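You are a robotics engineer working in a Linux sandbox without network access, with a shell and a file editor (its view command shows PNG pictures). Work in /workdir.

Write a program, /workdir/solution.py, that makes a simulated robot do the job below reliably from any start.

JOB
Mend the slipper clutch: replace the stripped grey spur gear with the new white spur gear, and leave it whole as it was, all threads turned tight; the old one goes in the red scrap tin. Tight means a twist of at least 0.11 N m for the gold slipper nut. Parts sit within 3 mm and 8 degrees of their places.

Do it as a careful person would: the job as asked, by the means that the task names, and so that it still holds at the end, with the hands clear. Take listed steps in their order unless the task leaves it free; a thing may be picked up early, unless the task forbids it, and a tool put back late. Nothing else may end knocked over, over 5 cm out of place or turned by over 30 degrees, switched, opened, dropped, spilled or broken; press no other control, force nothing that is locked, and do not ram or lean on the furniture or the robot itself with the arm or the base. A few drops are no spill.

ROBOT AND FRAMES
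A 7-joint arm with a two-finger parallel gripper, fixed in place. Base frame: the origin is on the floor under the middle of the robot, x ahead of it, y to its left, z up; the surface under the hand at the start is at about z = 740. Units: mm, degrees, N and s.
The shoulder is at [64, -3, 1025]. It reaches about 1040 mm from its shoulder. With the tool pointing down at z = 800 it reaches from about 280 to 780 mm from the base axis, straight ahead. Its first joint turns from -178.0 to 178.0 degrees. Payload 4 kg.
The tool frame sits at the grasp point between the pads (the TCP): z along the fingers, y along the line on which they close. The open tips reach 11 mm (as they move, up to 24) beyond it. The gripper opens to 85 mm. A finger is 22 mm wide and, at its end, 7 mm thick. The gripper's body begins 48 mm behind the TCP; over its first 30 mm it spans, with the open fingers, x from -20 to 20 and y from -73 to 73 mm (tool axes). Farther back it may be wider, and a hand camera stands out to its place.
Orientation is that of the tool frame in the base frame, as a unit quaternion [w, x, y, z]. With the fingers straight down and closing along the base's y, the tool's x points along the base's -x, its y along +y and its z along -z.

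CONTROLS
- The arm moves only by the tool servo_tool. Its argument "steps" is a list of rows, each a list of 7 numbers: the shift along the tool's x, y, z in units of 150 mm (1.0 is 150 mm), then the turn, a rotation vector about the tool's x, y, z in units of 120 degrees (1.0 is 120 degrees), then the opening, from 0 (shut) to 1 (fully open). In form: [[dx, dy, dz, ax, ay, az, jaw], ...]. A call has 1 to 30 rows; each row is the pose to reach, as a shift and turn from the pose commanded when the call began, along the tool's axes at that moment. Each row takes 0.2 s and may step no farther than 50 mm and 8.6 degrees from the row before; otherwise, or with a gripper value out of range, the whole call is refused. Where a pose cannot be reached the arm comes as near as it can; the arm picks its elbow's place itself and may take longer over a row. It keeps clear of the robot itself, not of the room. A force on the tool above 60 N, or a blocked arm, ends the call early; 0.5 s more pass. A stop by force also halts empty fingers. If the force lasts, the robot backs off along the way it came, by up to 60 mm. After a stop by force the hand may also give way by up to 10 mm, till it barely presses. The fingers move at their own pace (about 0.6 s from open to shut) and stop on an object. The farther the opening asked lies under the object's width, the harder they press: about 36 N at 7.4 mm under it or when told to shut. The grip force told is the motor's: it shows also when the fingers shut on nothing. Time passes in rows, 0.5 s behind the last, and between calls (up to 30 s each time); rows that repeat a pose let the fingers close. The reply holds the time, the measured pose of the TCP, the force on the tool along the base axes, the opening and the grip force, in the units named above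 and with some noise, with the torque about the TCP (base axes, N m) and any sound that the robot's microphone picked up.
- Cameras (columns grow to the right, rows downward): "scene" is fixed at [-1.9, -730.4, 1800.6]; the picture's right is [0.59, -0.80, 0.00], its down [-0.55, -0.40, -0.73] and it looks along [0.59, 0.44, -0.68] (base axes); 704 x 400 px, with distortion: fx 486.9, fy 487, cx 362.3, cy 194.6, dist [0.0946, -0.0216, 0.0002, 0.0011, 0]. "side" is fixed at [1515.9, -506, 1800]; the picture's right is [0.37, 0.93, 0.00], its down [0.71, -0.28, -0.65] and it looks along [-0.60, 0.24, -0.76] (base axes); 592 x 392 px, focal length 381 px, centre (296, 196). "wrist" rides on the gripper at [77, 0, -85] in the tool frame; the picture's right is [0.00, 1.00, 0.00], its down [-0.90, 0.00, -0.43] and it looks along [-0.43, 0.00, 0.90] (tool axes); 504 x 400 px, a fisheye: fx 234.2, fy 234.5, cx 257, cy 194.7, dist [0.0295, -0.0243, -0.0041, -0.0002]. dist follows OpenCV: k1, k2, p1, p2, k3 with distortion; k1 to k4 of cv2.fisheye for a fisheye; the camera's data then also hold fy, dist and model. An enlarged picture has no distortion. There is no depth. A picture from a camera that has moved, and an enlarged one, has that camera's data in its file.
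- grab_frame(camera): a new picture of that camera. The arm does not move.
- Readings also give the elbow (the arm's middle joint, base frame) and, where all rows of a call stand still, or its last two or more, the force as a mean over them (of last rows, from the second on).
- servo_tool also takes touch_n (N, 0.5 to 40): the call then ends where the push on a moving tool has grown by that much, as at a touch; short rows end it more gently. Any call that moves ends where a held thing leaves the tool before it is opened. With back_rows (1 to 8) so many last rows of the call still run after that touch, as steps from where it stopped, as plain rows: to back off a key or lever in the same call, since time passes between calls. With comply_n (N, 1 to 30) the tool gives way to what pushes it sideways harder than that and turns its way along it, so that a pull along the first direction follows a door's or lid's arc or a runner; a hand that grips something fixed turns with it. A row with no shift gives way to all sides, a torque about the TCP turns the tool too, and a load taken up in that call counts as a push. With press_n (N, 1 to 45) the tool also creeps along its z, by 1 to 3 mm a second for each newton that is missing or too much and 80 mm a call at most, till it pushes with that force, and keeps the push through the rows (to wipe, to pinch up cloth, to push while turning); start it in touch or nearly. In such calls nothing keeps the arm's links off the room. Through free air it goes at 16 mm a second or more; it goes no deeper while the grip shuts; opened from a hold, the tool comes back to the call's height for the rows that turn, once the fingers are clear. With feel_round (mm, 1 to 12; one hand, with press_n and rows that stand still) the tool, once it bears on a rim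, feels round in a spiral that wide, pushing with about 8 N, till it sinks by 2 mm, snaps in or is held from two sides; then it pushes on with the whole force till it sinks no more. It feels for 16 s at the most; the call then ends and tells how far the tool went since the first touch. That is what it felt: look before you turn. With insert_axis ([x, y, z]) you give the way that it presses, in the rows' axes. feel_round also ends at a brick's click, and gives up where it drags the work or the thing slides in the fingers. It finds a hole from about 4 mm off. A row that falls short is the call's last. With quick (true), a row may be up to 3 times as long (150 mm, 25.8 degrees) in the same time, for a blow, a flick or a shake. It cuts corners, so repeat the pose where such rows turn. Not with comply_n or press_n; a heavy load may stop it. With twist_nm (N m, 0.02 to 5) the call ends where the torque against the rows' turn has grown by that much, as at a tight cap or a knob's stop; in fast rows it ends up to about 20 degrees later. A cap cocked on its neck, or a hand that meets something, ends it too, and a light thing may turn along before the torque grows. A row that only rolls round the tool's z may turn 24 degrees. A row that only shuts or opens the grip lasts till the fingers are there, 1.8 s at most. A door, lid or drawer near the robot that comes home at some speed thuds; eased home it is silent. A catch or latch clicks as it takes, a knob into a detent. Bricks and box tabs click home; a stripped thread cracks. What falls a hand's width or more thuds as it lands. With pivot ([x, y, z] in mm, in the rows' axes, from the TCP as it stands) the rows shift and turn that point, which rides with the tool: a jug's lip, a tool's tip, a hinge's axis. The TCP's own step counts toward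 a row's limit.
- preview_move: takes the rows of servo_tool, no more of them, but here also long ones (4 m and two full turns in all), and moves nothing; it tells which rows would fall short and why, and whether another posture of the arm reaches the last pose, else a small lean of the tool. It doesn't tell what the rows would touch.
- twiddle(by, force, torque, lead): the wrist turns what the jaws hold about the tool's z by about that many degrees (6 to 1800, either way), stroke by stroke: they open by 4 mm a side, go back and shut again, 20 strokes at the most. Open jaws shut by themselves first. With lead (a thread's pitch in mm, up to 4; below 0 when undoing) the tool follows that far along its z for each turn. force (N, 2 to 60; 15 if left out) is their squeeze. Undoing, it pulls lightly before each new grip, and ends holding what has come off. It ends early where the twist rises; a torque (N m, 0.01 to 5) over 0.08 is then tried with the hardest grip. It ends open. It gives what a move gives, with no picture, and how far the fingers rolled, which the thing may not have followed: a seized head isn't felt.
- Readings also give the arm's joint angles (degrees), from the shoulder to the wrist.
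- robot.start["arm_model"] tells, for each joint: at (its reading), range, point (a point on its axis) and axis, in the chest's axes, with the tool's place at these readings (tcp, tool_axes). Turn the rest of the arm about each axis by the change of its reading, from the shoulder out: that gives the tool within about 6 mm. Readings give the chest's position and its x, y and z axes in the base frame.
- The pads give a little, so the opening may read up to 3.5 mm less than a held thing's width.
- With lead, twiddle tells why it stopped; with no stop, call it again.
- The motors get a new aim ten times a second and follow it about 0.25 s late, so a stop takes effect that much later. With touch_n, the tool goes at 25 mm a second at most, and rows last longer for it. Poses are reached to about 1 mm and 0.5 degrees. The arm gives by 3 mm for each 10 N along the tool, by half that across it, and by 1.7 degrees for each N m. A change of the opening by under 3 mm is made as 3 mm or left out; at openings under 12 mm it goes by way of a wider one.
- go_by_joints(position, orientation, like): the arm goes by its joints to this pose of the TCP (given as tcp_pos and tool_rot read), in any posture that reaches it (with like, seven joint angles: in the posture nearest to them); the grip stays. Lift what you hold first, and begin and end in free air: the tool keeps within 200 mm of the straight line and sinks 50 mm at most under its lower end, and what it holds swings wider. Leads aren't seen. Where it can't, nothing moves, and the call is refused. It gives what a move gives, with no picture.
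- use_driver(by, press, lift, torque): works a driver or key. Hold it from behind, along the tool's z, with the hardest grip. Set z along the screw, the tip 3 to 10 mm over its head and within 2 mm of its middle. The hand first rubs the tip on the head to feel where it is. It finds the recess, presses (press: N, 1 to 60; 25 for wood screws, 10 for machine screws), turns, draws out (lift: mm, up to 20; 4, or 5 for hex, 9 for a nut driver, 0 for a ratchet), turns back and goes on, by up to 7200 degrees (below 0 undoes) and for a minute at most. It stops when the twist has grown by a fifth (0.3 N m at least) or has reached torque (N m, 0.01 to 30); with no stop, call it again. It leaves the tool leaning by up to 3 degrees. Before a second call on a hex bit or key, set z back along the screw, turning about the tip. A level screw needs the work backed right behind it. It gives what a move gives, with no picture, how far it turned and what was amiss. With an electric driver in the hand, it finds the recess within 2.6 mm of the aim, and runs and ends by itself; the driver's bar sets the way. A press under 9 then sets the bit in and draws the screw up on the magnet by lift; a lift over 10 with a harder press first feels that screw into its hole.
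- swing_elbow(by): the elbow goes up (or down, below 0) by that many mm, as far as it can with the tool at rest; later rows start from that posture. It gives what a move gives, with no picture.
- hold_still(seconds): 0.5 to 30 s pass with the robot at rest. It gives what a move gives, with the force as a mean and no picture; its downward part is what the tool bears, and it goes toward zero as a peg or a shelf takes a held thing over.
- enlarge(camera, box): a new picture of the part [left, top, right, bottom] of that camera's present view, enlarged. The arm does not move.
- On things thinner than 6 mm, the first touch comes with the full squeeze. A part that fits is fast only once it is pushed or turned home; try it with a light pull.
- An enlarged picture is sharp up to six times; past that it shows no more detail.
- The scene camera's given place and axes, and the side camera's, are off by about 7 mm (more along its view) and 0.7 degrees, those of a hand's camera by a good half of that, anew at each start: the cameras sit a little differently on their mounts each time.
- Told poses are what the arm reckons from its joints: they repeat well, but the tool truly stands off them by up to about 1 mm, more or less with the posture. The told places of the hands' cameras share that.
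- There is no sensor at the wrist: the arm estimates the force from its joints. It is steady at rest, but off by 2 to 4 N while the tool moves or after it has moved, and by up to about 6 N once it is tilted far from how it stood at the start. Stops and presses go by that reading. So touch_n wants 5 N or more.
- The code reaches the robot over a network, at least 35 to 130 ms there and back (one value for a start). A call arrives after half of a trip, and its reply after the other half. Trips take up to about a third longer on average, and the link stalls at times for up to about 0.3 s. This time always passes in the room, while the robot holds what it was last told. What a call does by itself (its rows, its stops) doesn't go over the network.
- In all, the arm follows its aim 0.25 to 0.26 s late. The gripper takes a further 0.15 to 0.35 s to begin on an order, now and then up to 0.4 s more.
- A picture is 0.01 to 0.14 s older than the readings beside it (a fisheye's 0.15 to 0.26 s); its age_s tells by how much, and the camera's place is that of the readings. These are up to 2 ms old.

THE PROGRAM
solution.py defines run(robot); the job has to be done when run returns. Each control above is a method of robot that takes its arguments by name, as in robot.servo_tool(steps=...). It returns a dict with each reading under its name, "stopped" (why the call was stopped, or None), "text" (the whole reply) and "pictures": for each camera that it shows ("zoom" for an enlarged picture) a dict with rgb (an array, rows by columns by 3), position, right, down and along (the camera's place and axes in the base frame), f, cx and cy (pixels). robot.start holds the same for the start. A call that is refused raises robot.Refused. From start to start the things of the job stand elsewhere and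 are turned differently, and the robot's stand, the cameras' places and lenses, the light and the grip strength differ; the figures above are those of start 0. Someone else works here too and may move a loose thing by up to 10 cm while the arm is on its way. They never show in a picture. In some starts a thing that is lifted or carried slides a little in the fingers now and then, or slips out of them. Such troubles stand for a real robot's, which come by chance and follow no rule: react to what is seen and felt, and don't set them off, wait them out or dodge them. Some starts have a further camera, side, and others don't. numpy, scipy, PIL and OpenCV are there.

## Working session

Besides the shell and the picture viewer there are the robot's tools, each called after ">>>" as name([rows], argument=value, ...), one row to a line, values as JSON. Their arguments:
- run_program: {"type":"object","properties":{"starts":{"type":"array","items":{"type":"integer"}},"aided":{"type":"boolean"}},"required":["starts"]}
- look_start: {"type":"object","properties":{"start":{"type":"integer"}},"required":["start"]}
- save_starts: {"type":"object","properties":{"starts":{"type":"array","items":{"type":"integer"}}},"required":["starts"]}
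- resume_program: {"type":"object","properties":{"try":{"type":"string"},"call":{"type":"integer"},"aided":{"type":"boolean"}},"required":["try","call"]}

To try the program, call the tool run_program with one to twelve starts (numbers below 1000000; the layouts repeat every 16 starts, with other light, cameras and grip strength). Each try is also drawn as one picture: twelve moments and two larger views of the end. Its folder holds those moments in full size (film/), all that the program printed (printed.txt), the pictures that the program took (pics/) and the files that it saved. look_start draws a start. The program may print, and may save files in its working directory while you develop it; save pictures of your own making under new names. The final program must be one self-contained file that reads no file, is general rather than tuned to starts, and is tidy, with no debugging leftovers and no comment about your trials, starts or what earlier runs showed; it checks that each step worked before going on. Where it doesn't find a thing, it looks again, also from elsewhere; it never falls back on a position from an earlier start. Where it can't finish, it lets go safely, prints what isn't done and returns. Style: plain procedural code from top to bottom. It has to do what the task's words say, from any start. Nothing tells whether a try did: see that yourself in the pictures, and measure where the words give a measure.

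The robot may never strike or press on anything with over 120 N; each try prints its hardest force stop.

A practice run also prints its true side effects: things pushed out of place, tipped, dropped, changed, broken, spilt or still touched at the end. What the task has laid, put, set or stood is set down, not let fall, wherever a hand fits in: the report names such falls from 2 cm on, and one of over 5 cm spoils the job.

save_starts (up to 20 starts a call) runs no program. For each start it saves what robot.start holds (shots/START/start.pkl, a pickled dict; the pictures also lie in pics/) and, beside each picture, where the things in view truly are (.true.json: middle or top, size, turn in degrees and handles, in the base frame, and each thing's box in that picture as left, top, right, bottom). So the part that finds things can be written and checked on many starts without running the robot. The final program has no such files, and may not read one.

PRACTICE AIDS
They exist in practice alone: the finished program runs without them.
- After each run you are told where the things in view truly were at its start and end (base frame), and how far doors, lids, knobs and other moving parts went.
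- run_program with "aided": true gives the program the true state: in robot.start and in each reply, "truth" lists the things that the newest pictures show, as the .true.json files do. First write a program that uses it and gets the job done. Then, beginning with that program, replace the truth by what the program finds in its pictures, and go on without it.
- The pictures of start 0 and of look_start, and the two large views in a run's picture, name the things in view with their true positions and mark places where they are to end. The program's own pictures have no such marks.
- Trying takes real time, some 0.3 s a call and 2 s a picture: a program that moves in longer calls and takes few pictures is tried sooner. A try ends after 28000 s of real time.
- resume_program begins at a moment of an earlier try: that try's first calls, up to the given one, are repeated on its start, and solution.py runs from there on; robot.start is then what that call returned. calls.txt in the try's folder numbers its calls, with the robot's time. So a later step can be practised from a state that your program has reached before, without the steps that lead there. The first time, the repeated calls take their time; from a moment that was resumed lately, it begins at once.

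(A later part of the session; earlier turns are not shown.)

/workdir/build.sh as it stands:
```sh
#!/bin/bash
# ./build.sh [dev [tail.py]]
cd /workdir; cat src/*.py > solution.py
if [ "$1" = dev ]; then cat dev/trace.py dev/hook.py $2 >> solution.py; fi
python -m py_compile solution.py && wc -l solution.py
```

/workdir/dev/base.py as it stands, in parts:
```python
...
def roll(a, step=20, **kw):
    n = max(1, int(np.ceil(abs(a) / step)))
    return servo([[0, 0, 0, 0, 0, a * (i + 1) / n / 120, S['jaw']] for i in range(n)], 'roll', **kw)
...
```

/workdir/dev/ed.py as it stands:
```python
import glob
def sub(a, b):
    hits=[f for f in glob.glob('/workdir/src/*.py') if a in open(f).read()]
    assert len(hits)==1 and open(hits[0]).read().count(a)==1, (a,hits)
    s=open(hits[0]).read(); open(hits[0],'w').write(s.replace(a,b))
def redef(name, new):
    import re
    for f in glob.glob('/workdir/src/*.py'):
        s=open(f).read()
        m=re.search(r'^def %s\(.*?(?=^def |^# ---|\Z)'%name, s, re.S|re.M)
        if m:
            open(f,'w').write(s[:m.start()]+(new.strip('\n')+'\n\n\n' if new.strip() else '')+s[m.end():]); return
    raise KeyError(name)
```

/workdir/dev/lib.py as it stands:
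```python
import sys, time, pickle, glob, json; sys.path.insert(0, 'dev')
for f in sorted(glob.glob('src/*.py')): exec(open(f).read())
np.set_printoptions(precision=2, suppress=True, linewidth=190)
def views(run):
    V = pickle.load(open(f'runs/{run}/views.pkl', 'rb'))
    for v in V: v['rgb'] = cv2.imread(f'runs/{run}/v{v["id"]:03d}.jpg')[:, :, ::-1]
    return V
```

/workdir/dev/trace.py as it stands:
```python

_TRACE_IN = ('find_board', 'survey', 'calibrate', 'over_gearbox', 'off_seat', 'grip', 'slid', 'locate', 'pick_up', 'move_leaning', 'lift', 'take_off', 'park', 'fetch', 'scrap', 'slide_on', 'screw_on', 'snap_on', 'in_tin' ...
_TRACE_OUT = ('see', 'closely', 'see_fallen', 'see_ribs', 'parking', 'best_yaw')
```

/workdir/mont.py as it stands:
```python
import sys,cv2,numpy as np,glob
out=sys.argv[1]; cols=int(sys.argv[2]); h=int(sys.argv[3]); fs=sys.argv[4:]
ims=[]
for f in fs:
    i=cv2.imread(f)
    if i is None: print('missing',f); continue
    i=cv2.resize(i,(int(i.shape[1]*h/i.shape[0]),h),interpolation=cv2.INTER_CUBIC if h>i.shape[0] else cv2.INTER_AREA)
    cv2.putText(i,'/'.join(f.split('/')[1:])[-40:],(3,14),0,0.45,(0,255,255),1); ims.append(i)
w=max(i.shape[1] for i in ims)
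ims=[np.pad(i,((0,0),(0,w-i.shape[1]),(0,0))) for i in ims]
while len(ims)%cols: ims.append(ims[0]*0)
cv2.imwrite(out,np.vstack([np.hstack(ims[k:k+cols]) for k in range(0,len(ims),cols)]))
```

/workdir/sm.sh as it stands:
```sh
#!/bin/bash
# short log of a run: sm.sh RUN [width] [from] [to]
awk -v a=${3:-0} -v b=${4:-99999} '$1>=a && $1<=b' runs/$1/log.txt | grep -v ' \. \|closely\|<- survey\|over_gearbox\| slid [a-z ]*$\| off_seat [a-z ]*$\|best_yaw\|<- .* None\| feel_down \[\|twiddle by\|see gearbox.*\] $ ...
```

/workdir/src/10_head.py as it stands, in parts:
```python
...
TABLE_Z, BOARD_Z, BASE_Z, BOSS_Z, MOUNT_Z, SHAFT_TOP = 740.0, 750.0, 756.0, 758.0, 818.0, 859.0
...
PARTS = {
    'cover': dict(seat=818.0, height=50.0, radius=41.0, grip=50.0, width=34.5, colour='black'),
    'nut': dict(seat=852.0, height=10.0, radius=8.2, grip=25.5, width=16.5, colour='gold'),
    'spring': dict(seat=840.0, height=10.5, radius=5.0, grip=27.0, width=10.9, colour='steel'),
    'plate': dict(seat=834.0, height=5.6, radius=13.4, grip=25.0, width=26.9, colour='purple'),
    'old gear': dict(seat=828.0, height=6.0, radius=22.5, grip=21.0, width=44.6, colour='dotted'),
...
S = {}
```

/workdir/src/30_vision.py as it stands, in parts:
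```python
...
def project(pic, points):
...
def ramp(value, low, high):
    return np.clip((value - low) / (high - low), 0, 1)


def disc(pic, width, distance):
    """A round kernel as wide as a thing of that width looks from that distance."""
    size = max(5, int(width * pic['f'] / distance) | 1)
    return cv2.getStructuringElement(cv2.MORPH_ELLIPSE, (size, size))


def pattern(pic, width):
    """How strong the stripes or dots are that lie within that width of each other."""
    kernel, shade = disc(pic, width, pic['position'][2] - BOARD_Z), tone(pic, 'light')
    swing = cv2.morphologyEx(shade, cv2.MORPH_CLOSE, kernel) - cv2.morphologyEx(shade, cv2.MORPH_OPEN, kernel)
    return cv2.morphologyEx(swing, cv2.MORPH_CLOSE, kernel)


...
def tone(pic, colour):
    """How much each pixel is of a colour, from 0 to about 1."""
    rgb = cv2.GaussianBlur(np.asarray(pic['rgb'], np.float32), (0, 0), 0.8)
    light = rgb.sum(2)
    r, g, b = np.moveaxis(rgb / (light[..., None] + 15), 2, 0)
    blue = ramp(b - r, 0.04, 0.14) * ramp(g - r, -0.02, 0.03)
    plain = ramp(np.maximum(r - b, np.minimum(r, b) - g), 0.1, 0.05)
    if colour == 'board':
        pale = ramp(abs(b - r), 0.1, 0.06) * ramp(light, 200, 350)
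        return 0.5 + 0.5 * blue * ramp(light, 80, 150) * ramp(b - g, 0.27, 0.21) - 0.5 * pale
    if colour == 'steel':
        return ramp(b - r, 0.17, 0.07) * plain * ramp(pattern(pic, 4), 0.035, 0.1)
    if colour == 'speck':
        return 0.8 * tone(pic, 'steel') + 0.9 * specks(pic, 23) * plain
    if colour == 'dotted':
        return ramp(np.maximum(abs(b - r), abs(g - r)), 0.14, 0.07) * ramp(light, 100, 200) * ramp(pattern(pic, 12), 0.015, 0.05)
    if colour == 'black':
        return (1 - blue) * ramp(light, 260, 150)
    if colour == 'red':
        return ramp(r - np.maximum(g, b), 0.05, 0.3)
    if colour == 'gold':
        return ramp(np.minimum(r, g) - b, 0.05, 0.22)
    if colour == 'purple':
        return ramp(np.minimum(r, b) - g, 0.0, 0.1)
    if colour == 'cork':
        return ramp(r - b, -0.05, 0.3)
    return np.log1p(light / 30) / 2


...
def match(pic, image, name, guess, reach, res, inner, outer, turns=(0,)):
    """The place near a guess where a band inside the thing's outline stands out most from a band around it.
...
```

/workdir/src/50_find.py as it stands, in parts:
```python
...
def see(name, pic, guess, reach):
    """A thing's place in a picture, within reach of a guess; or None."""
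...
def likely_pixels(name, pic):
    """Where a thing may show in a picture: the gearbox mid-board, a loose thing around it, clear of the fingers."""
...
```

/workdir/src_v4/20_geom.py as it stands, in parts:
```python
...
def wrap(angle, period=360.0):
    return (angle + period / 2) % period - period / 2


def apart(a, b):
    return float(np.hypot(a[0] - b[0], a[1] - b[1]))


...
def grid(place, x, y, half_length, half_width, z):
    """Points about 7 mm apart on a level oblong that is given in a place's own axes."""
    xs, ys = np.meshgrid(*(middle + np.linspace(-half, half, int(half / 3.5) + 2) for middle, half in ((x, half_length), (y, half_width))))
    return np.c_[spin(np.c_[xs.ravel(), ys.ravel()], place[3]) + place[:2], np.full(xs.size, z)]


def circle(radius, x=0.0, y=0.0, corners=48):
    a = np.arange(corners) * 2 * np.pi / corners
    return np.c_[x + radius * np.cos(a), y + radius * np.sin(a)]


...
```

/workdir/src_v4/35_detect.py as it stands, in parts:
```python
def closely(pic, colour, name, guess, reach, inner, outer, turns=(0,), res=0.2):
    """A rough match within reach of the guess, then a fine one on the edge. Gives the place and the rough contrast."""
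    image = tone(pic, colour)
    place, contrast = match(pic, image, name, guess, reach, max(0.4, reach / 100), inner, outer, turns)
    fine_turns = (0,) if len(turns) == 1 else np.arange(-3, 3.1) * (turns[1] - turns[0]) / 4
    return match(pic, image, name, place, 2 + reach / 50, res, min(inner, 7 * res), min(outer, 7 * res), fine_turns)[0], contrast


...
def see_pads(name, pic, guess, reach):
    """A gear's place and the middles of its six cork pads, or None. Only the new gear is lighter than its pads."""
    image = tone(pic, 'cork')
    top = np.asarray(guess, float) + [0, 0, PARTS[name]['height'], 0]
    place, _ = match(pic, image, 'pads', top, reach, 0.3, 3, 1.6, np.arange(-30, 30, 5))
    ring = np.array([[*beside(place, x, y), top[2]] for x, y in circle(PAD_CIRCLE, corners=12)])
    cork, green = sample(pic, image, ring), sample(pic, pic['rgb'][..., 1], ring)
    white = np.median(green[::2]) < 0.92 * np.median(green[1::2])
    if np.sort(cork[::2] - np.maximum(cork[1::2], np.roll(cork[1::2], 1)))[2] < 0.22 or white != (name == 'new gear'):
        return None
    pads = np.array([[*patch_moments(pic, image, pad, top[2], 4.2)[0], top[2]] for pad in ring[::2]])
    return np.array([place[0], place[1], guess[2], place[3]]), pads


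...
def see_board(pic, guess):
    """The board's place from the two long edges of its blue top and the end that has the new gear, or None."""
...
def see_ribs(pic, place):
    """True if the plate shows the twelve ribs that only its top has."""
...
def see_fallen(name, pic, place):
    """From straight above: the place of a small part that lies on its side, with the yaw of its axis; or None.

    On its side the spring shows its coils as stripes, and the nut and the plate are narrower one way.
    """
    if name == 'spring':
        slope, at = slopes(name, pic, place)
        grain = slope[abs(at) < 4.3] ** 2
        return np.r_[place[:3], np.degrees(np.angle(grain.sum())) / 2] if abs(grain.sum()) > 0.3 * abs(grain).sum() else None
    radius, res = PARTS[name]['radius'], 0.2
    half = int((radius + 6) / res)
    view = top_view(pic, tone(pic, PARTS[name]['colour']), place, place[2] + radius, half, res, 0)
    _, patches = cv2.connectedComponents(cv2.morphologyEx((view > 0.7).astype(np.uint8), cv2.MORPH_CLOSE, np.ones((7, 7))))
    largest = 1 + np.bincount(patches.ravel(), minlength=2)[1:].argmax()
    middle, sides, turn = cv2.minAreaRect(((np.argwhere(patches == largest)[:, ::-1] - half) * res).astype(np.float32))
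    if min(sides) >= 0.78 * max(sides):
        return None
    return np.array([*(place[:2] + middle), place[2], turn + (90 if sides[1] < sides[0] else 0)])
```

View /workdir/m.png

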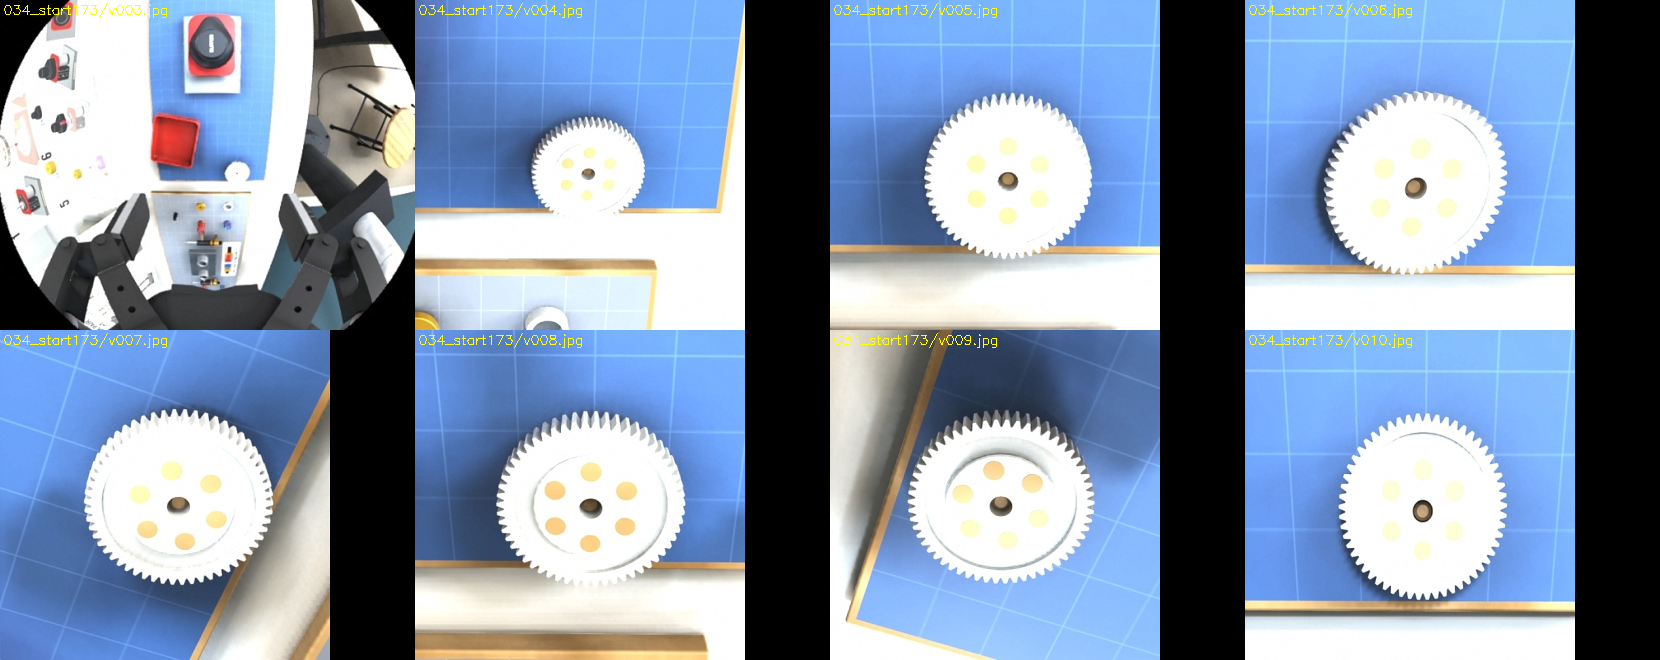

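```bash
cd /workdir && cp -r src src_v5 && python - <<'EOF'
import sys; sys.path.insert(0,'/workdir/dev')
from ed import *
redef('pattern','''def pattern(pic, image, width):
    """How strong the stripes or dots of an image are that lie within that width of each other."""
    kernel, shade = disc(pic, width, pic['position'][2] - BOARD_Z), np.log1p(image / 30) / 2
    swing = cv2.morphologyEx(shade, cv2.MORPH_CLOSE, kernel) - cv2.morphologyEx(shade, cv2.MORPH_OPEN, kernel)
    return cv2.morphologyEx(swing, cv2.MORPH_CLOSE, kernel)
''')
sub("ramp(pattern(pic, 4), 0.035, 0.1)","ramp(pattern(pic, light, 4), 0.035, 0.1)")
sub('''        return ramp(np.maximum(abs(b - r), abs(g - r)), 0.14, 0.07) * ramp(light, 100, 200) * ramp(pattern(pic, 12), 0.015, 0.05)
''','''        dots = np.maximum(pattern(pic, light, 12), glare * pattern(pic, 3 * rgb[..., 2], 12) * 2)
        return ramp(np.maximum(abs(b - r), abs(g - r)), 0.14, 0.07) * ramp(light, 100, 200) * ramp(dots, 0.015, 0.05)
''')
sub('''    plain = ramp(np.maximum(r - b, np.minimum(r, b) - g), 0.1, 0.05)
''','''    plain = ramp(np.maximum(r - b, np.minimum(r, b) - g), 0.1, 0.05)
    glare = ramp(rgb[..., 0], 240, 252)
''')
sub("return ramp(r - b, -0.05, 0.3)","return ramp((r - b) * (1 + 2 * glare), -0.05, 0.3)")
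sub('''"""How much each pixel is of a colour, from 0 to about 1."""''','''"""How much each pixel is of a colour, from 0 to about 1. In a glare, only the blue of the cork pads is not washed out."""''')
sub("white = np.median(green[::2]) < 0.92 * np.median(green[1::2])","white = np.median(green[1::2]) > min(np.median(green[::2]) / 0.92, 250)")
EOF
cat > dev/t_gears.py <<'EOF'
exec(open('dev/lib.py').read())
import os
OLD={}; exec(''.join(open(f).read() for f in sorted(glob.glob('src_v5/*.py'))),OLD)
def rank(G,name,pic,true):
    G['S'].update(S); image=G['tone'](pic,'dotted')*likely_pixels(name,pic)
    for k in range(6):
        g,c=match(pic,image,name,[*pic['tcp'][:2],750,0],200,1.2,40,5)
        if c<0.28: return 9,round(c,2)
        if apart(g,true)<15: return k,round(c,2)
        u,v=project(pic,g[:3]).astype(int).tolist(); cv2.circle(image,(u,v),int(18*pic['f']/(pic['position'][2]-750))+3,0.0,-1)
    return 9,0
res=[]; diffs=[]; n=0
for d in sorted(glob.glob('runs/02[4-7]_*')+glob.glob('runs/03[14]_*')+glob.glob('runs/02*_start1[03][18]')):
    if not os.path.exists(d+'/views.pkl'): continue
    V=views(d[5:]); T={}; did=False
    for v in V:
        T.update(v['truth'])
        if 'box' not in T: continue
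        S['board']=np.array([*T['box'][:2],750,T['box'][3]]); S['gearbox']=S['board']+[0,0,68,0]; S['tcp']=v['tcp']; S['tool']=v['tool']
        if v.get('model')=='fisheye':
            if not did and 'new' in T:
                did=True; res.append((d[5:],rank(OLD,'new gear',v,T['new']),rank(globals(),'new gear',v,T['new'])))
            continue
        for key,name in (('new','new gear'),('old','old gear')):
            t=v['truth'].get(key)
            if t is None or t[4]>3: continue
            u=project(v,np.array(t[:3],float))
            if abs(u-np.array(v['rgb'].shape[1::-1])/2).max()>0.2*v['rgb'].shape[0]: continue
            if v['rgb'][...,0].max()<240: continue
            g=np.array([t[0]+2,t[1]-2,t[2]-3,t[3]],float)
            a,b=OLD['see_pads'](name,v,g,15),see_pads(name,v,g,15); n+=1
            if (a is None)!=(b is None): print(d[5:],v['id'],name,'old',a is not None,'new',b is not None, '' if b is None else b[0]-[*t[:2],g[2],t[3]])
            elif a is not None: diffs.append((abs(a[1]-b[1]).max(),apart(a[0],b[0]),abs(wrap(a[0][3]-b[0][3],60)),d[5:],v['id']))
print(n,len(diffs),[sorted(diffs,key=lambda x:x[i])[-2:] for i in range(3)])
print([r for r in res if r[1][0] or r[2][0] or r[2][1]<0.5], len(res))
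EOF
time python dev/t_gears.py | sed 's/np.float64//g'
```

```text
034_start173 4 new gear old False new True [-3.96 -1.39  0.   -0.06]
034_start173 5 new gear old False new True [-2.5  -1.37  0.    0.01]
034_start173 6 new gear old False new True [-2.26 -1.95  0.   -0.01]
034_start173 7 new gear old False new True [-2.54  1.47  0.   -0.07]
034_start173 9 new gear old False new True [ 1.01 -0.31  0.   -0.08]
034_start173 10 new gear old False new True [-1.9  -1.99  0.    0.07]
806 269 [[((0.35140201761032586), 0.0025080483782381024, (0.04403393715620041), '027_start169', 58), ((0.39204904299941745), 0.0007955997804711572, (0.007604323327541351), '024_start143', 46)], [((0.06518018443688334), 0.031963412925686316, (0.011106794700026512), '034_start173', 8), ((0.11554236803937101), 0.28998094422474835, (0.1265476644039154), '025_start152', 4)], [((0.35140201761032586), 0.0025080483782381024, (0.04403393715620041), '027_start169', 58), ((0.11554236803937101), 0.28998094422474835, (0.1265476644039154), '025_start152', 4)]]
[('025_start149', (0, 0.46), (0, 0.46)), ('025_start152', (0, 0.48), (0, 0.48)), ('031_start173', (9, 0.18), (9, 0.18)), ('034_start173', (9, 0.19), (9, 0.19))] 46
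real	1m27.402s
user	1m24.859s
sys	0m0.894s
```

```bash
cd /workdir && python - <<'EOF'
import sys; sys.path.insert(0,'/workdir/dev')
from ed import *
redef('pattern','''def pattern(pic, width):
    """How strong the stripes or dots are that lie within that width of each other."""
    kernel, shade = disc(pic, width, pic['position'][2] - BOARD_Z), tone(pic, 'light')
    swing = cv2.morphologyEx(shade, cv2.MORPH_CLOSE, kernel) - cv2.morphologyEx(shade, cv2.MORPH_OPEN, kernel)
    return cv2.morphologyEx(swing, cv2.MORPH_CLOSE, kernel)
''')
sub("ramp(pattern(pic, light, 4), 0.035, 0.1)","ramp(pattern(pic, 4), 0.035, 0.1)")
sub('''        dots = np.maximum(pattern(pic, light, 12), glare * pattern(pic, 3 * rgb[..., 2], 12) * 2)
        return ramp(np.maximum(abs(b - r), abs(g - r)), 0.14, 0.07) * ramp(light, 100, 200) * ramp(dots, 0.015, 0.05)
''','''        dots = np.maximum(ramp(pattern(pic, 12), 0.015, 0.05), 0.7 * glare)
        return ramp(np.maximum(abs(b - r), abs(g - r)), 0.14, 0.07) * ramp(light, 100, 200) * dots
''')
sub('''In a glare, only the blue of the cork pads is not washed out."""''','''A glare washes the gears' cork pads almost out."""''')
EOF
sed -i 's/^        for key,name in ((.new.,.new gear.),(.old.,.old gear.)):/        for key,name in ():/; s/^print(n,len(diffs).*//' dev/t_gears.py; python dev/t_gears.py | sed 's/np.float64//g'; ./build.sh dev
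```

```text
[('025_start149', (0, 0.46), (0, 0.46)), ('025_start152', (0, 0.48), (0, 0.48)), ('031_start173', (9, 0.18), (0, 0.42)), ('034_start173', (9, 0.19), (0, 0.47))] 46
1223 solution.py
```

>>> run_program(starts=[173,305,10], aided=true)

```text
start 173: the program ran to its end; ended at 896 s after 483 calls; force stops 0; side effects: none; picture: runs/035_start173/film.png
truly, at the start (base frame, mm): new white spur gear middle [520.0, 166.0, 761.0], turned -45.0 degrees; black gear cover middle [708.0, 45.0, 843.0], turned -45.0 degrees; red scrap tin top [646.0, 204.0, 754.0], turned -57.0 degrees; test gearbox middle [704.0, 50.0, 804.0], turned -45.0 degrees; blue parts board middle [704.0, 50.0, 751.0], turned -45.0 degrees; white spring divider middle [467.0, 237.0, 753.0], turned -45.0 degrees; red scrap tin middle [646.0, 204.0, 759.0], turned -57.0 degrees; short blue spring middle [429.0, 275.0, 758.0], turned -45.0 degrees; gold spring cup middle [509.0, 280.0, 754.0], turned -45.0 degrees
truly, at the end (base frame, mm): new white spur gear middle [704.0, 50.0, 831.0], turned -45.0 degrees; purple pressure plate middle [704.0, 50.0, 837.0], turned -45.0 degrees; slipper spring middle [704.0, 50.0, 846.0], turned -45.0 degrees; gold slipper nut middle [647.0, -7.0, 759.0], turned 137.0 degrees; black gear cover middle [601.0, 113.0, 775.0], turned -45.0 degrees; stripped grey spur gear middle [646.0, 205.0, 757.0], turned -126.0 degrees; red scrap tin top [647.0, 204.0, 754.0], turned -57.0 degrees; test gearbox middle [704.0, 50.0, 804.0], turned -45.0 degrees; blue parts board middle [704.0, 50.0, 751.0], turned -45.0 degrees; red scrap tin middle [647.0, 204.0, 759.0], turned -57.0 degrees; white spring divider middle [467.0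, 237.0, 753.0], turned -45.0 degrees; gold spring cup middle [509.0, 280.0, 754.0], turned -45.0 degrees; short blue spring middle [429.0, 275.0, 758.0], turned -45.0 degrees; long red spring middle [472.0, 317.0, 765.0], turned -45.0 degrees; black rod end middle [531.0, 340.0, 761.0], turned -45.0 degrees; slipper clutch leaflet middle [902.0, 310.0, 873.0], turned -44.0 degrees
Not done: the nut cannot be picked up. Left to do: nut (screw_on), cover (snap_on)
sim 896.2 real 405 pics 77

start 305: the program ran to its end; ended at 799 s after 312 calls; force stops 0; side effects: none; picture: runs/035_start305/film.png
truly, at the start (base frame, mm): new white spur gear middle [555.0, 60.0, 761.0], turned -45.0 degrees; black gear cover middle [744.0, -61.0, 843.0], turned -45.0 degrees; red scrap tin top [589.0, -66.0, 753.0], turned 49.0 degrees
truly, at the end (base frame, mm): new white spur gear middle [739.0, -56.0, 831.0], turned -45.0 degrees; black gear cover middle [744.0, -61.0, 843.0], turned -45.0 degrees; stripped grey spur gear middle [587.0, -70.0, 756.0], turned -40.0 degrees; red scrap tin top [587.0, -68.0, 753.0], turned 48.0 degrees; red scrap tin middle [587.0, -69.0, 758.0], turned 48.0 degrees; test gearbox middle [739.0, -56.0, 804.0], turned -45.0 degrees; blue parts board middle [739.0, -56.0, 751.0], turned -45.0 degrees; gold spring cup middle [545.0, 174.0, 754.0], turned -45.0 degrees; long red spring middle [507.0, 211.0, 765.0], turned -45.0 degrees; black rod end middle [566.0, 234.0, 761.0], turned -45.0 degrees; gold shock body middle [467.0, 247.0, 767.0], turned -45.0 degrees; shock stand middle [396.0, 322.0, 767.0], turned -45.0 degrees; grey parts board middle [396.0, 322.0, 753.0], turned -45.0 degrees; slipper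 clutch leaflet middle [933.0, 183.0, 873.0], turned -40.0 degrees
Done.
sim 799.1 real 442 pics 64

start 10: the program ran to its end; ended at 795 s after 316 calls; force stops 0; side effects: none; picture: runs/035_start10/film.png
truly, at the start (base frame, mm): new white spur gear middle [555.0, 60.0, 761.0], turned -45.0 degrees; black gear cover middle [744.0, -61.0, 843.0], turned -45.0 degrees; red scrap tin top [660.0, 112.0, 754.0], turned 73.0 degrees; gold shock body middle [467.0, 247.0, 767.0], turned -45.0 degrees; shock stand middle [396.0, 322.0, 767.0], turned -45.0 degrees; long red spring middle [507.0, 211.0, 765.0], turned -45.0 degrees; short blue spring middle [465.0, 169.0, 758.0], turned -45.0 degrees; grey parts board middle [396.0, 322.0, 753.0], turned -45.0 degrees; white spring divider middle [502.0, 131.0, 753.0], turned -45.0 degrees; gold spring cup middle [545.0, 174.0, 754.0], turned -45.0 degrees; shock pair leaflet middle [579.0, 505.0, 873.0], turned -45.0 degrees
truly, at the end (base frame, mm): new white spur gear middle [739.0, -57.0, 831.0], turned -46.0 degrees; black gear cover middle [744.0, -61.0, 843.0], turned -45.0 degrees; stripped grey spur gear middle [661.0, 112.0, 757.0], turned -18.0 degrees; red scrap tin top [661.0, 112.0, 754.0], turned 73.0 degrees; red scrap tin middle [661.0, 112.0, 759.0], turned 73.0 degrees; gold spring cup middle [545.0, 174.0, 754.0], turned -45.0 degrees; black rod end middle [566.0, 234.0, 761.0], turned -45.0 degrees; white spring divider middle [502.0, 131.0, 753.0], turned -45.0 degrees; long red spring middle [507.0, 211.0, 765.0], turned -45.0 degrees; short blue spring middle [465.0, 169.0, 758.0], turned -45.0 degrees; gold shock body middle [467.0, 247.0, 767.0],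 turned -45.0 degrees; test gearbox middle [739.0, -56.0, 804.0], turned -45.0 degrees; blue parts board middle [739.0, -56.0, 751.0], turned -45.0 degrees; shock stand middle [396.0, 322.0, 767.0], turned -45.0 degrees; grey parts board middle [396.0, 322.0, 753.0], turned -45.0 degrees; slipper clutch leaflet middle [963.0, 116.0, 873.0], turned -52.0 degrees
Done.
sim 794.6 real 431 pics 64
```

```bash
cd /workdir && ./sm.sh 035_start173 150 440 | grep -v "PIC\|feel_down" | head -50; python dev/t_margin.py 035 2>&1 | tail -30 | cut -c1-200
```

```text
 440.3 see gearbox p33 25 -> [703.5 50.58 818. -45.37] 
 440.3 see new gear p34 10 -> [703.4 50.13 882.5 -44.48] 
 440.3 <- slid 0.10 held [ 0.2 0. -20.6 0.45] 
 452.1 see gearbox p35 25 -> [703.41 50.8 818. -45.05] 
 452.1 see new gear p36 10 -> [703.69 50.7 828. -45.85] 
 452.1 <- off_seat 0.30 
 452.1 <- slide_on True 
 452.1 fetch plate
 452.1 locate plate
 455.8 see plate p37 15 -> [ 680.51 -45.27 750. -135.2 ] 
 455.8 see_fallen plate p37 -> None 
 455.8 see_ribs p37 -> True 
 455.8 pick_up plate <arr>
 462.6 see plate p38 15 -> [ 680.41 -45.12 750. -135.2 ] 
 466.7 <- grip True held [ -0.2 0. -24.7 -0.12] 
 469.3 <- pick_up True 
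 469.3 <- fetch True 
 469.3 slide_on plate
 474.9 see gearbox p39 25 -> [703.68 50.87 818. -45.38] 
 474.9 see plate p40 10 -> [703.25 51.4 880.3 -45.41] 
 474.9 <- slid 0.44 held [ -0.2 0. -24.26 -0.12] 
 486.0 see gearbox p41 25 -> [703.29 50.84 818. -44.98] 
 486.0 see plate p42 10 -> [703.21 50.79 834. -44.98] 
 486.0 <- off_seat 0.09 
 486.0 <- slide_on True 
 486.0 fetch spring
 486.0 locate spring
 490.0 see spring p43 15 -> [ 612.14 14.55 750. -134.85] 
 490.0 see_fallen spring p43 -> None 
 490.0 pick_up spring <arr>
 495.3 see spring p44 15 -> [ 612.44 14.6 750. -134.85] 
 499.4 <- grip True held [ -0.31 0. -26.8 0.23] 
 501.9 <- pick_up True 
 501.9 <- fetch True 
 501.9 slide_on spring
 507.3 see gearbox p45 25 -> [703.47 50.89 818. -45.04] 
 507.3 <- slid 0.00 held [ -0.31 0. -26.8 0.23] 
 517.2 see gearbox p46 25 -> [703.34 50.89 818. -45.05] 
 517.2 <- off_seat 0.59 
 517.2 <- slide_on True 
 517.2 fetch nut
 517.2 locate nut
 522.3 see nut p48 15 -> [ 655.19 -1.73 750. -135.14] 
 522.3 see_fallen nut p48 -> [653.16 2.03 750. 118.25] 
 522.3 move_leaning nut [118.25 298.25 143.25 93.25 273.25 -36.75] 0 66.00 -5
 522.3 parking nut 66.00 -> [650.89 2.58 750. 45. ] 
 537.1 <- grip False held [ -0.31 0. -26.8 0.23] 
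 537.1 locate nut
 543.6 see nut p49 15 -> None 
 543.6 survey nut [653.16 2.03 750. 118.25]
new gear locate cork         n=  3 min 0.43 0.56 med 0.46 max 0.43 0.56   035_start10:31 035_start173:31
new gear locate white        n=  3 min 0.68 1.00 med 0.71 max 0.68 1.00   035_start305:31 035_start173:31
new gear off_seat cork       n=  3 min 0.51 0.77 med 0.53 max 0.51 0.77   035_start10:36 035_start173:36
new gear off_seat white      n=  3 min 0.70 0.84 med 0.71 max 0.70 0.84   035_start10:36 035_start173:36
new gear pick_up cork        n=  3 min 0.54 0.56 med 0.55 max 0.54 0.56   035_start10:32 035_start305:32
new gear pick_up white       n=  3 min 0.66 0.77 med 0.66 max 0.66 0.77   035_start305:32 035_start173:32
new gear slid cork           n=  3 min 0.54 0.56 med 0.56 max 0.54 0.56   035_start173:34 035_start10:34
new gear slid white          n=  3 min 0.69 0.75 med 0.73 max 0.69 0.75   035_start305:34 035_start10:34
new gear survey cork         n=  3 min 0.47 0.77 med 0.49 max 0.47 0.77   035_start10:4 035_start173:4
new gear survey white        n=  3 min 0.67 1.00 med 0.69 max 0.67 1.00   035_start305:4 035_start173:4
nut <- feel_down             n=  3 min 0.84 0.88 med 0.85 max 0.84 0.88   035_start305:20 035_start10:20
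nut locate                   n=  9 min 0.56 0.64 med 0.64 max 0.65 0.86   035_start173:48 035_start10:48
nut off_seat                 n=  2 min 0.88 0.90 med 0.90 max 0.88 0.90   035_start305:53 035_start10:53
nut pick_up                  n=  2 min 0.85 0.88 med 0.88 max 0.85 0.88   035_start305:49 035_start10:49
nut slid                     n=  5 min 0.82 0.83 med 0.83 max 0.83 0.86   035_start305:51 035_start305:19
nut survey                   n= 10 min 0.56 0.59 med 0.79 max 0.79 0.79   035_start173:52 035_start173:63
old gear in_tin cork         n=  5 min 0.43 0.47 med 0.47 max 0.47 0.68   035_start10:30 035_start173:30
old gear in_tin white        n=  5 min 1.15 1.23 med 1.23 max 1.23 1.24   035_start173:30 035_start305:63
old gear slid cork           n=  3 min 0.51 0.57 med 0.51 max 0.51 0.57   035_start10:28 035_start305:28
old gear slid white          n=  3 min 1.28 1.60 med 1.56 max 1.28 1.60   035_start173:28 035_start305:28
plate <- feel_down           n=  3 min 0.92 0.95 med 0.94 max 0.92 0.95   035_start305:25 035_start10:25
plate locate                 n=  3 min 0.93 0.94 med 0.93 max 0.93 0.94   035_start173:37 035_start305:37
plate off_seat               n=  3 min 0.87 0.89 med 0.88 max 0.87 0.89   035_start173:42 035_start10:42
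plate pick_up                n=  3 min 0.93 0.95 med 0.94 max 0.93 0.95   035_start305:38 035_start10:38
plate slid                   n=  6 min 0.81 0.85 med 0.87 max 0.87 0.87   035_start10:24 035_start305:40
ribs True                    n=  3 min 0.42 0.53 med 0.51 max 0.42 0.53   035_start305:37 035_start173:37
spring <- feel_down          n=  3 min 0.72 0.89 med 0.83 max 0.72 0.89   035_start173:22 035_start10:22
spring locate                n=  3 min 0.88 0.95 med 0.92 max 0.88 0.95   035_start305:43 035_start173:43
spring pick_up               n=  3 min 0.82 0.91 med 0.82 max 0.82 0.91   035_start173:44 035_start10:44
tin                          n= 11 min 0.85 0.88 med 0.91 max 0.93 0.94   035_start305:14 035_start10:27
```

```bash
cd /workdir && R=runs/035_start173; python mont.py m.png 6 260 $R/v020.jpg $R/v048.jpg $R/v049.jpg $R/v052.jpg $R/v053.jpg $R/v037.jpg $R/v043.jpg $R/v044.jpg $R/v046.jpg $R/v030.jpg $R/v014.jpg $R/v017.jpg; python - <<'EOF'
exec(open('/workdir/dev/lib.py').read())
V=views('035_start173')
for i in (20,48):
    v=V[i]; t=[w['truth']['nut'] for w in V[:i+1] if 'nut' in w['truth']][-1]
    print(i,t,[v['rgb'][tuple(project(v,np.array([t[0]+dx,t[1]+dy,t[2]+5.])).astype(int)[::-1])].tolist() for dx,dy in ((5,0),(-5,0),(0,5),(0,-5))])
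EOF
```

```text
20 (656.0, -2.0, 755.0, 31.0, 0) [[242, 166, 54], [246, 180, 57], [232, 160, 49], [248, 183, 57]]
48 (656.0, -2.0, 755.0, 31.0, 0) [[254, 255, 151], [255, 255, 143], [255, 253, 140], [255, 255, 159]]
```

View /workdir/m.png

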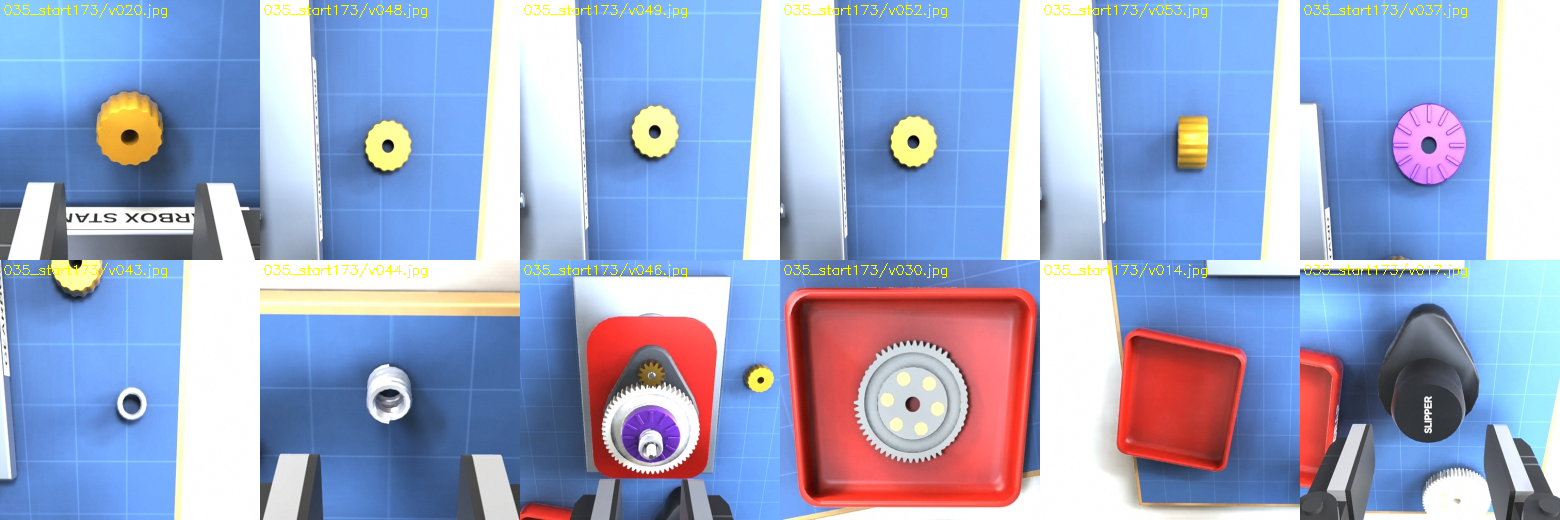

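```bash
cd /workdir && python - <<'EOF'
import sys; sys.path.insert(0,'/workdir/dev')
from ed import *
sub("return ramp(np.minimum(r, g) - b, 0.05, 0.22)","return ramp((np.minimum(r, g) - b) * (1 + 0.7 * glare), 0.05, 0.22)")
sub('''A glare washes the gears' cork pads almost out."""''','''A glare washes gold and cork out, which is allowed for."""''')
EOF
./sm.sh 035_start173 130 544 | grep "see_fallen\|<- grip\|'nut'" | cut -c1-130 | head -30; python - <<'EOF'
exec(open('/workdir/dev/lib.py').read())
V=views('035_start173'); T={}
for v in V:
    T.update(v['truth'])
    if v['id']>=48 and v.get('model')!='fisheye' and v['tcp'][2]<910:
        t=T['nut']; g=np.array([t[0]+1,t[1]-1,750,0.])
        p,c=closely(v,'gold','nut',g,15,14,3); print(v['id'],t,p[:2],round(c,2),see_fallen('nut',v,p))
EOF
```

```text
 550.5 see_fallen nut p52 -> [653.19 2.13 750. 111.52] 
 562.2 <- grip True held [ -5.04 0. -25.5 -155.24] 
 594.4 PIC 53 tcp [596.4 56.9 904.6] yaw -45.0 {'spring': (704, 50, 846, -45, 0), 'nut': (646, -3, 759, 135, 90)}
 596.6 see_fallen nut p54 -> [646.14 -2.73 750. 45. ] 
 610.5 <- grip True held [ -5.1 0. -25. 179.97] 
 643.6 PIC 55 tcp [597.5 55.5 904.1] yaw -44.9 {'nut': (644, -6, 755, 0, 0)}
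 652.4 see_fallen nut p58 -> [640.79 -2.13 750. 120.58] 
 665.2 <- grip True held [ -5.75 0. -25.4 -154.85] 
 696.5 PIC 59 tcp [596. 56.1 904.4] yaw -44.9 {'nut': (644, -5, 759, 136, 90)}
 698.4 see_fallen nut p60 -> [643.65 -4.6 750. 45. ] 
 711.3 <- grip True held [ -4.98 0. -25.5 -154.81] 
 741.9 PIC 61 tcp [596.4 56.2 905.2] yaw -44.8 {'nut': (646, -8, 755, -57, 0)}
 755.7 see_fallen nut p67 -> [643.54 -5. 750. 117.58] 
 767.4 <- grip True held [ -4.99 0. -25.2 -155.17] 
 797.0 PIC 68 tcp [597.1 57.6 904.9] yaw -45.2 {'nut': (644, -2, 759, 135, 90)}
 799.0 see_fallen nut p69 -> [643.93 -1.85 750. 45. ] 
 811.6 <- grip True held [ -5.2 0. -25.3 -154.92] 
 843.8 PIC 70 tcp [597. 56.4 904.9] yaw -45.2 {'nut': (646, -8, 755, -87, 0)}
 857.4 see_fallen nut p76 -> [643.83 -5.69 750. 121.92] 
 871.2 <- grip True held [ -5.21 0. -25.7 25.03] 
48 (656.0, -2.0, 755.0, 31.0, 0) [655.15  -1.63] 0.84 None
49 (656.0, -2.0, 755.0, 31.0, 0) [655.3   -1.66] 0.76 None
52 (656.0, -2.0, 755.0, 31.0, 0) [654.97  -1.77] 0.84 None
53 (646.0, -3.0, 759.0, 135.0, 90) [643.79  -4.55] 0.67 [645.46  -2.83 750.    46.08]
54 (646.0, -3.0, 759.0, 135.0, 90) [644.41  -4.52] 0.66 [646.16  -2.77 750.    45.  ]
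55 (644.0, -6.0, 755.0, 0.0, 0) [642.93  -5.36] 0.83 None
58 (644.0, -6.0, 755.0, 0.0, 0) [643.07  -5.43] 0.84 None
59 (644.0, -5.0, 759.0, 136.0, 90) [641.89  -6.48] 0.67 [643.69  -4.88 750.    45.  ]
60 (644.0, -5.0, 759.0, 136.0, 90) [641.88  -6.38] 0.66 [643.73  -4.63 750.    45.  ]
61 (646.0, -8.0, 755.0, -57.0, 0) [645.38  -7.75] 0.8 None
64 (646.0, -8.0, 755.0, -57.0, 0) [645.3   -7.84] 0.83 None
67 (646.0, -8.0, 755.0, -57.0, 0) [645.07  -7.71] 0.85 None
68 (644.0, -2.0, 759.0, 135.0, 90) [641.63  -3.88] 0.67 [643.48  -2.13 750.    45.  ]
69 (644.0, -2.0, 759.0, 135.0, 90) [642.13  -3.53] 0.66 [643.98  -1.88 750.    45.  ]
70 (646.0, -8.0, 755.0, -87.0, 0) [645.47  -7.65] 0.81 None
73 (646.0, -8.0, 755.0, -87.0, 0) [645.39  -7.67] 0.78 None
76 (646.0, -8.0, 755.0, -87.0, 0) [645.22  -7.72] 0.84 None
```

```bash
cd /workdir && grep -a "^ *[0-9.]* *see" runs/031_start179/log.txt | sed -n '1p;5p;30p' | cut -c1-200; grep -a "see_fallen\|see_ribs\|off_seat" runs/031_start179/log.txt | head -4 | cut -c1-200; nproc; cat > dev/t_gain.py <<'EOF'
exec(open('dev/lib.py').read())
import re,os,collections
from multiprocessing import Pool
cv2.setNumThreads(1)
def arr(s): return np.array(s.split(),float)
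def job(a):
    run,target=a; V=views(run); L=open(f'runs/{run}/log.txt',errors='ignore').read().split('\n'); bad=[]; n=0
    v=V[0]; b=v['truth'].get('box') or [w['truth']['box'] for w in V if 'box' in w['truth']][0]; B=np.array([b[0],b[1],750,b[3]])
    uv=project(v,grid(B,-100,0,30,80,750)).astype(int); uv=uv[(uv[:,0]>=0)&(uv[:,0]<504)&(uv[:,1]>=0)&(uv[:,1]<400)]
    gain=target/np.median(v['rgb'][uv[:,1],uv[:,0],2]) if target else 1
    rng=np.random.default_rng(0)
    for w in V: w['rgb']=np.clip(w['rgb']*gain+(rng.normal(0,1.5,w['rgb'].shape) if gain<1 else 0),0,255).astype(np.uint8)
    S['board']=B; S['gearbox']=B+[0,0,68,0]; nbox=0
    p=see_board(V[0],B+[5,5,0,2])
    if p is None or apart(p,B)>12: bad.append('board')
    for i,l in enumerate(L):
        m=re.search(r' see ([a-z ]+) <pic (\d+)> \[([^]]*)\] (\d+) -> \[([^]]*)\]',l)
        if m:
            name=m[1]; pic=V[int(m[2])]; S['mount']=pic['mount']
            if name=='gearbox':
                nbox+=1
                if nbox%4!=1: continue
            p=see(name,pic,arr(m[3]),int(m[4])); n+=1; e=arr(m[5])
            if p is None: bad.append(f'{name}:{m[2]} None')
            elif apart(p,e)>{'tin':3,'spring':1.2}.get(name,0.7): bad.append(f'{name}:{m[2]} {apart(p,e):.1f}')
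        m=re.search(r' see_fallen (\w+) <pic (\d+)> \[([^]]*)\] -> (\S)',l)
        if m and (see_fallen(m[1],V[int(m[2])],arr(m[3])) is None)!=(m[4]=='N'): bad.append(f'fallen {m[1]}:{m[2]} was {m[4]}')
        m=re.search(r' see_ribs <pic (\d+)> \[([^]]*)\] -> (\S)',l)
        if m and see_ribs(V[int(m[1])],arr(m[2]))!=(m[3]=='T'): bad.append(f'ribs:{m[1]} was {m[3]}')
        m=re.search(r'<- survey \[([^]]*)\]',l)
        if m:
            name=[re.search(r' survey ([a-z ]+?) (None|\[)',k)[1] for k in L[:i] if re.search(r'\d +survey ',k)][-1]
            ids=[int(re.search(r'PIC (\d+)',k)[1]) for k in L[:i] if ' PIC ' in k]; pic=[V[k] for k in ids if V[k].get('model')=='fisheye'][-1]; e=arr(m[1])
            shape,colour,radius,turns={'gearbox':('mount','red',52,np.arange(-40,41,8)),'tin':('tin','red',60,np.arange(-90,90,10)),'cover':('cover','black',41,np.arange(-180,180,15)),'spring':('spring','speck',7,(0,))}.get(name) or (name,PARTS[name]['colour'],PARTS[name]['radius'],(0,))
            S['tcp'],S['tool']=pic['tcp'],pic['tool']; image=tone(pic,colour)*likely_pixels(name,pic); z=818 if name=='gearbox' else 750
            for k in range(6):
                g,c=match(pic,image,shape,[*pic['tcp'][:2],z,B[3]],200,1.2,5 if name=='gearbox' else 40,5,turns)
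                if c<0.28 or apart(g,e)<17: break
                u,vv=project(pic,g[:3]).astype(int).tolist(); cv2.circle(image,(u,vv),int(0.8*radius*pic['f']/(pic['position'][2]-z))+3,0.0,-1)
            if c<0.28 or apart(g,e)>=17: bad.append(f'survey {name}:{pic["id"]} {c:.2f}')
    return run,target,round(gain,2),n,bad
runs=sys.argv[2:]
with Pool(os.cpu_count()) as P:
    for r in P.imap(job,[(r,int(t)) for t in sys.argv[1].split(',') for r in runs]): print(*r[:4],'; '.join(r[4]),flush=True)
EOF
time timeout 560 python dev/t_gain.py 65,200,250 031_start179 031_start177 031_start175 025_start156 025_start150 031_start172 2>&1 | cut -c1-400
```

```text
   9.2   see gearbox <pic 2> [ 429.78 -558.79  818.    -89.61] 15 -> [ 429.42 -557.83  818.    -89.79]  
  46.7     see gearbox <pic 15> [ 433.34 -561.31  818.    -90.12] 25 -> [ 433.34 -562.27  818.    -90.41]  
 499.1   see tin <pic 41> [ 496.21 -429.28  750.    -10.3 ] 40 -> [ 496.11 -428.39  750.    -10.33]  
 288.6 off_seat nut
 290.4 <- off_seat inf  
 302.5   see_fallen nut <pic 24> [ 590.1  -514.98  740.    -90.  ] -> None  
 345.0   see_fallen nut <pic 25> [ 346.14 -621.61  750.      0.  ] -> None  
2
031_start179 65 0.7 45 
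031_start177 65 0.58 50 
031_start175 65 0.54 47 
025_start156 65 0.56 41 
025_start150 65 0.45 39 
031_start172 65 0.59 41 
031_start179 200 2.15 45 
031_start177 200 1.77 50 
031_start175 200 1.65 47 
025_start156 200 1.71 41 
025_start150 200 1.37 39 
031_start172 200 1.8 41 
031_start179 250 2.69 45 old gear:44 None; old gear:77 None
031_start177 250 2.21 50 tin:14 5.9
031_start175 250 2.07 47 
025_start156 250 2.14 41 nut:61 None; fallen nut:61 was N
025_start150 250 1.71 39 
031_start172 250 2.25 41 
real	1m18.202s
user	2m21.603s
sys	0m4.260s
```

```bash
cd /workdir && python - <<'EOF'
import sys; sys.path.insert(0,'/workdir/dev')
from ed import *
sub('''    white = np.median(green[1::2]) > min(np.median(green[::2]) / 0.92, 250)
    if np.sort(cork[::2] - np.maximum(cork[1::2], np.roll(cork[1::2], 1)))[2] < 0.22 or white != (name == 'new gear'):
''','''    on_pads, between = np.median(green[::2]), np.median(green[1::2])
    other_gear = min(on_pads, between) < 230 and (on_pads < 0.92 * between) != (name == 'new gear')
    if other_gear or np.sort(cork[::2] - np.maximum(cork[1::2], np.roll(cork[1::2], 1)))[2] < 0.22:
''')
sub("    if min(sides) >= 0.78 * max(sides):\n","    if not 0.6 * PARTS[name]['height'] < min(sides) < 0.78 * max(sides):\n")
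EOF
time timeout 570 python dev/t_gain.py 0 $(ls runs | grep '^0\(22\|26\|27\|31\|35\)_' | grep -v 031_start173) 2>&1 | cut -c1-300 | awk 'NF>4'; python dev/t_gain.py 250 031_start179 031_start177 031_start176 031_start180 031_start181 031_start174 | cut -c1-300
```

```text
022_start112 0 1 36 gearbox:2 1.4
022_start115 0 1 33 spring:68 None; spring:85 None; spring:103 None; spring:120 None; spring:136 None; spring:152 None; spring:155 None
022_start117 0 1 34 gearbox:2 1.4
022_start123 0 1 34 gearbox:2 2.3
026_start161 0 1 20 old gear:97 None; survey old gear:95 0.17
026_start164 0 1 44 nut:67 2.4; nut:68 2.4; nut:70 2.4; nut:71 2.6; nut:72 2.5
027_start169 0 1 71 spring:36 None; survey spring:35 0.29; nut:87 2.1
027_start170 0 1 59 nut:30 2.2
035_start173 0 1 44 fallen nut:48 was [; fallen nut:52 was [; fallen nut:58 was [; fallen nut:67 was [; fallen nut:76 was [
031_start179 250 2.69 45 
031_start177 250 2.21 50 tin:14 5.9
031_start176 250 2.31 44 survey nut:22 0.13; nut:24 None; fallen nut:24 was N; fallen nut:26 was N
031_start180 250 2.58 44 
031_start181 250 2.58 44 
031_start174 250 2.0 41 
real	2m7.960s
user	4m0.240s
sys	0m8.759s
```

```bash
cd /workdir && python - <<'EOF'
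exec(open('/workdir/dev/lib.py').read())
import re
for run,i,name,key in (('027_start169',36,'spring','spring'),('026_start161',97,'old gear','old'),('022_start115',68,'spring','spring')):
    V=views(run); T={}
    for v in V[:i+1]: T.update(v['truth'])
    print(run,T.get(key),T.get('new'),[re.sub(' +',' ',l)[:150] for l in open(f'runs/{run}/log.txt',errors='ignore') if f'<pic {i}>' in l])
EOF
./build.sh; cp solution.py final_v2.py
```

```text
027_start169 (306.0, -483.0, 755.0, 113.0, 90) (335.0, -250.0, 761.0, -90.0, 0) [' 442.0 closely <pic 36> steel spring [ 194.22 -471.05 740. -90. ] 15 2 3 -> [[ 192.81 -466.55 740. -90. ] 0.54] \n', ' 442.0 see spring <pic 36> [ 194.22 -471.05 740. -90. ] 15 -> [ 192.81 -466.55 740. -90. ] \n']
026_start161 (463.0, 6.0, 743.0, 105.0, 180) (555.0, 60.0, 761.0, -45.0, 0) [' 550.2 see old gear <pic 97> [ 656.7 -140.23 740. -45.17] 15 -> [ 664.15 -124.93 740. -37.06] \n']
022_start115 (434.0, -571.0, 846.0, -179.0, 90) (433.0, -562.0, 831.0, -91.0, 0) [' 558.7 closely <pic 68> steel spring [ 246.92 -376.28 740. -90.2 ] 15 14 3 -> [[ 243.69 -372.57 740. -90.2 ] 0.64] \n', ' 558.7 see spring <pic 68> [ 246.92 -376.28 740. -90.2 ] 15 -> [ 243.69 -372.57 740. -90.2 ] \n']
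1154 solution.py
```

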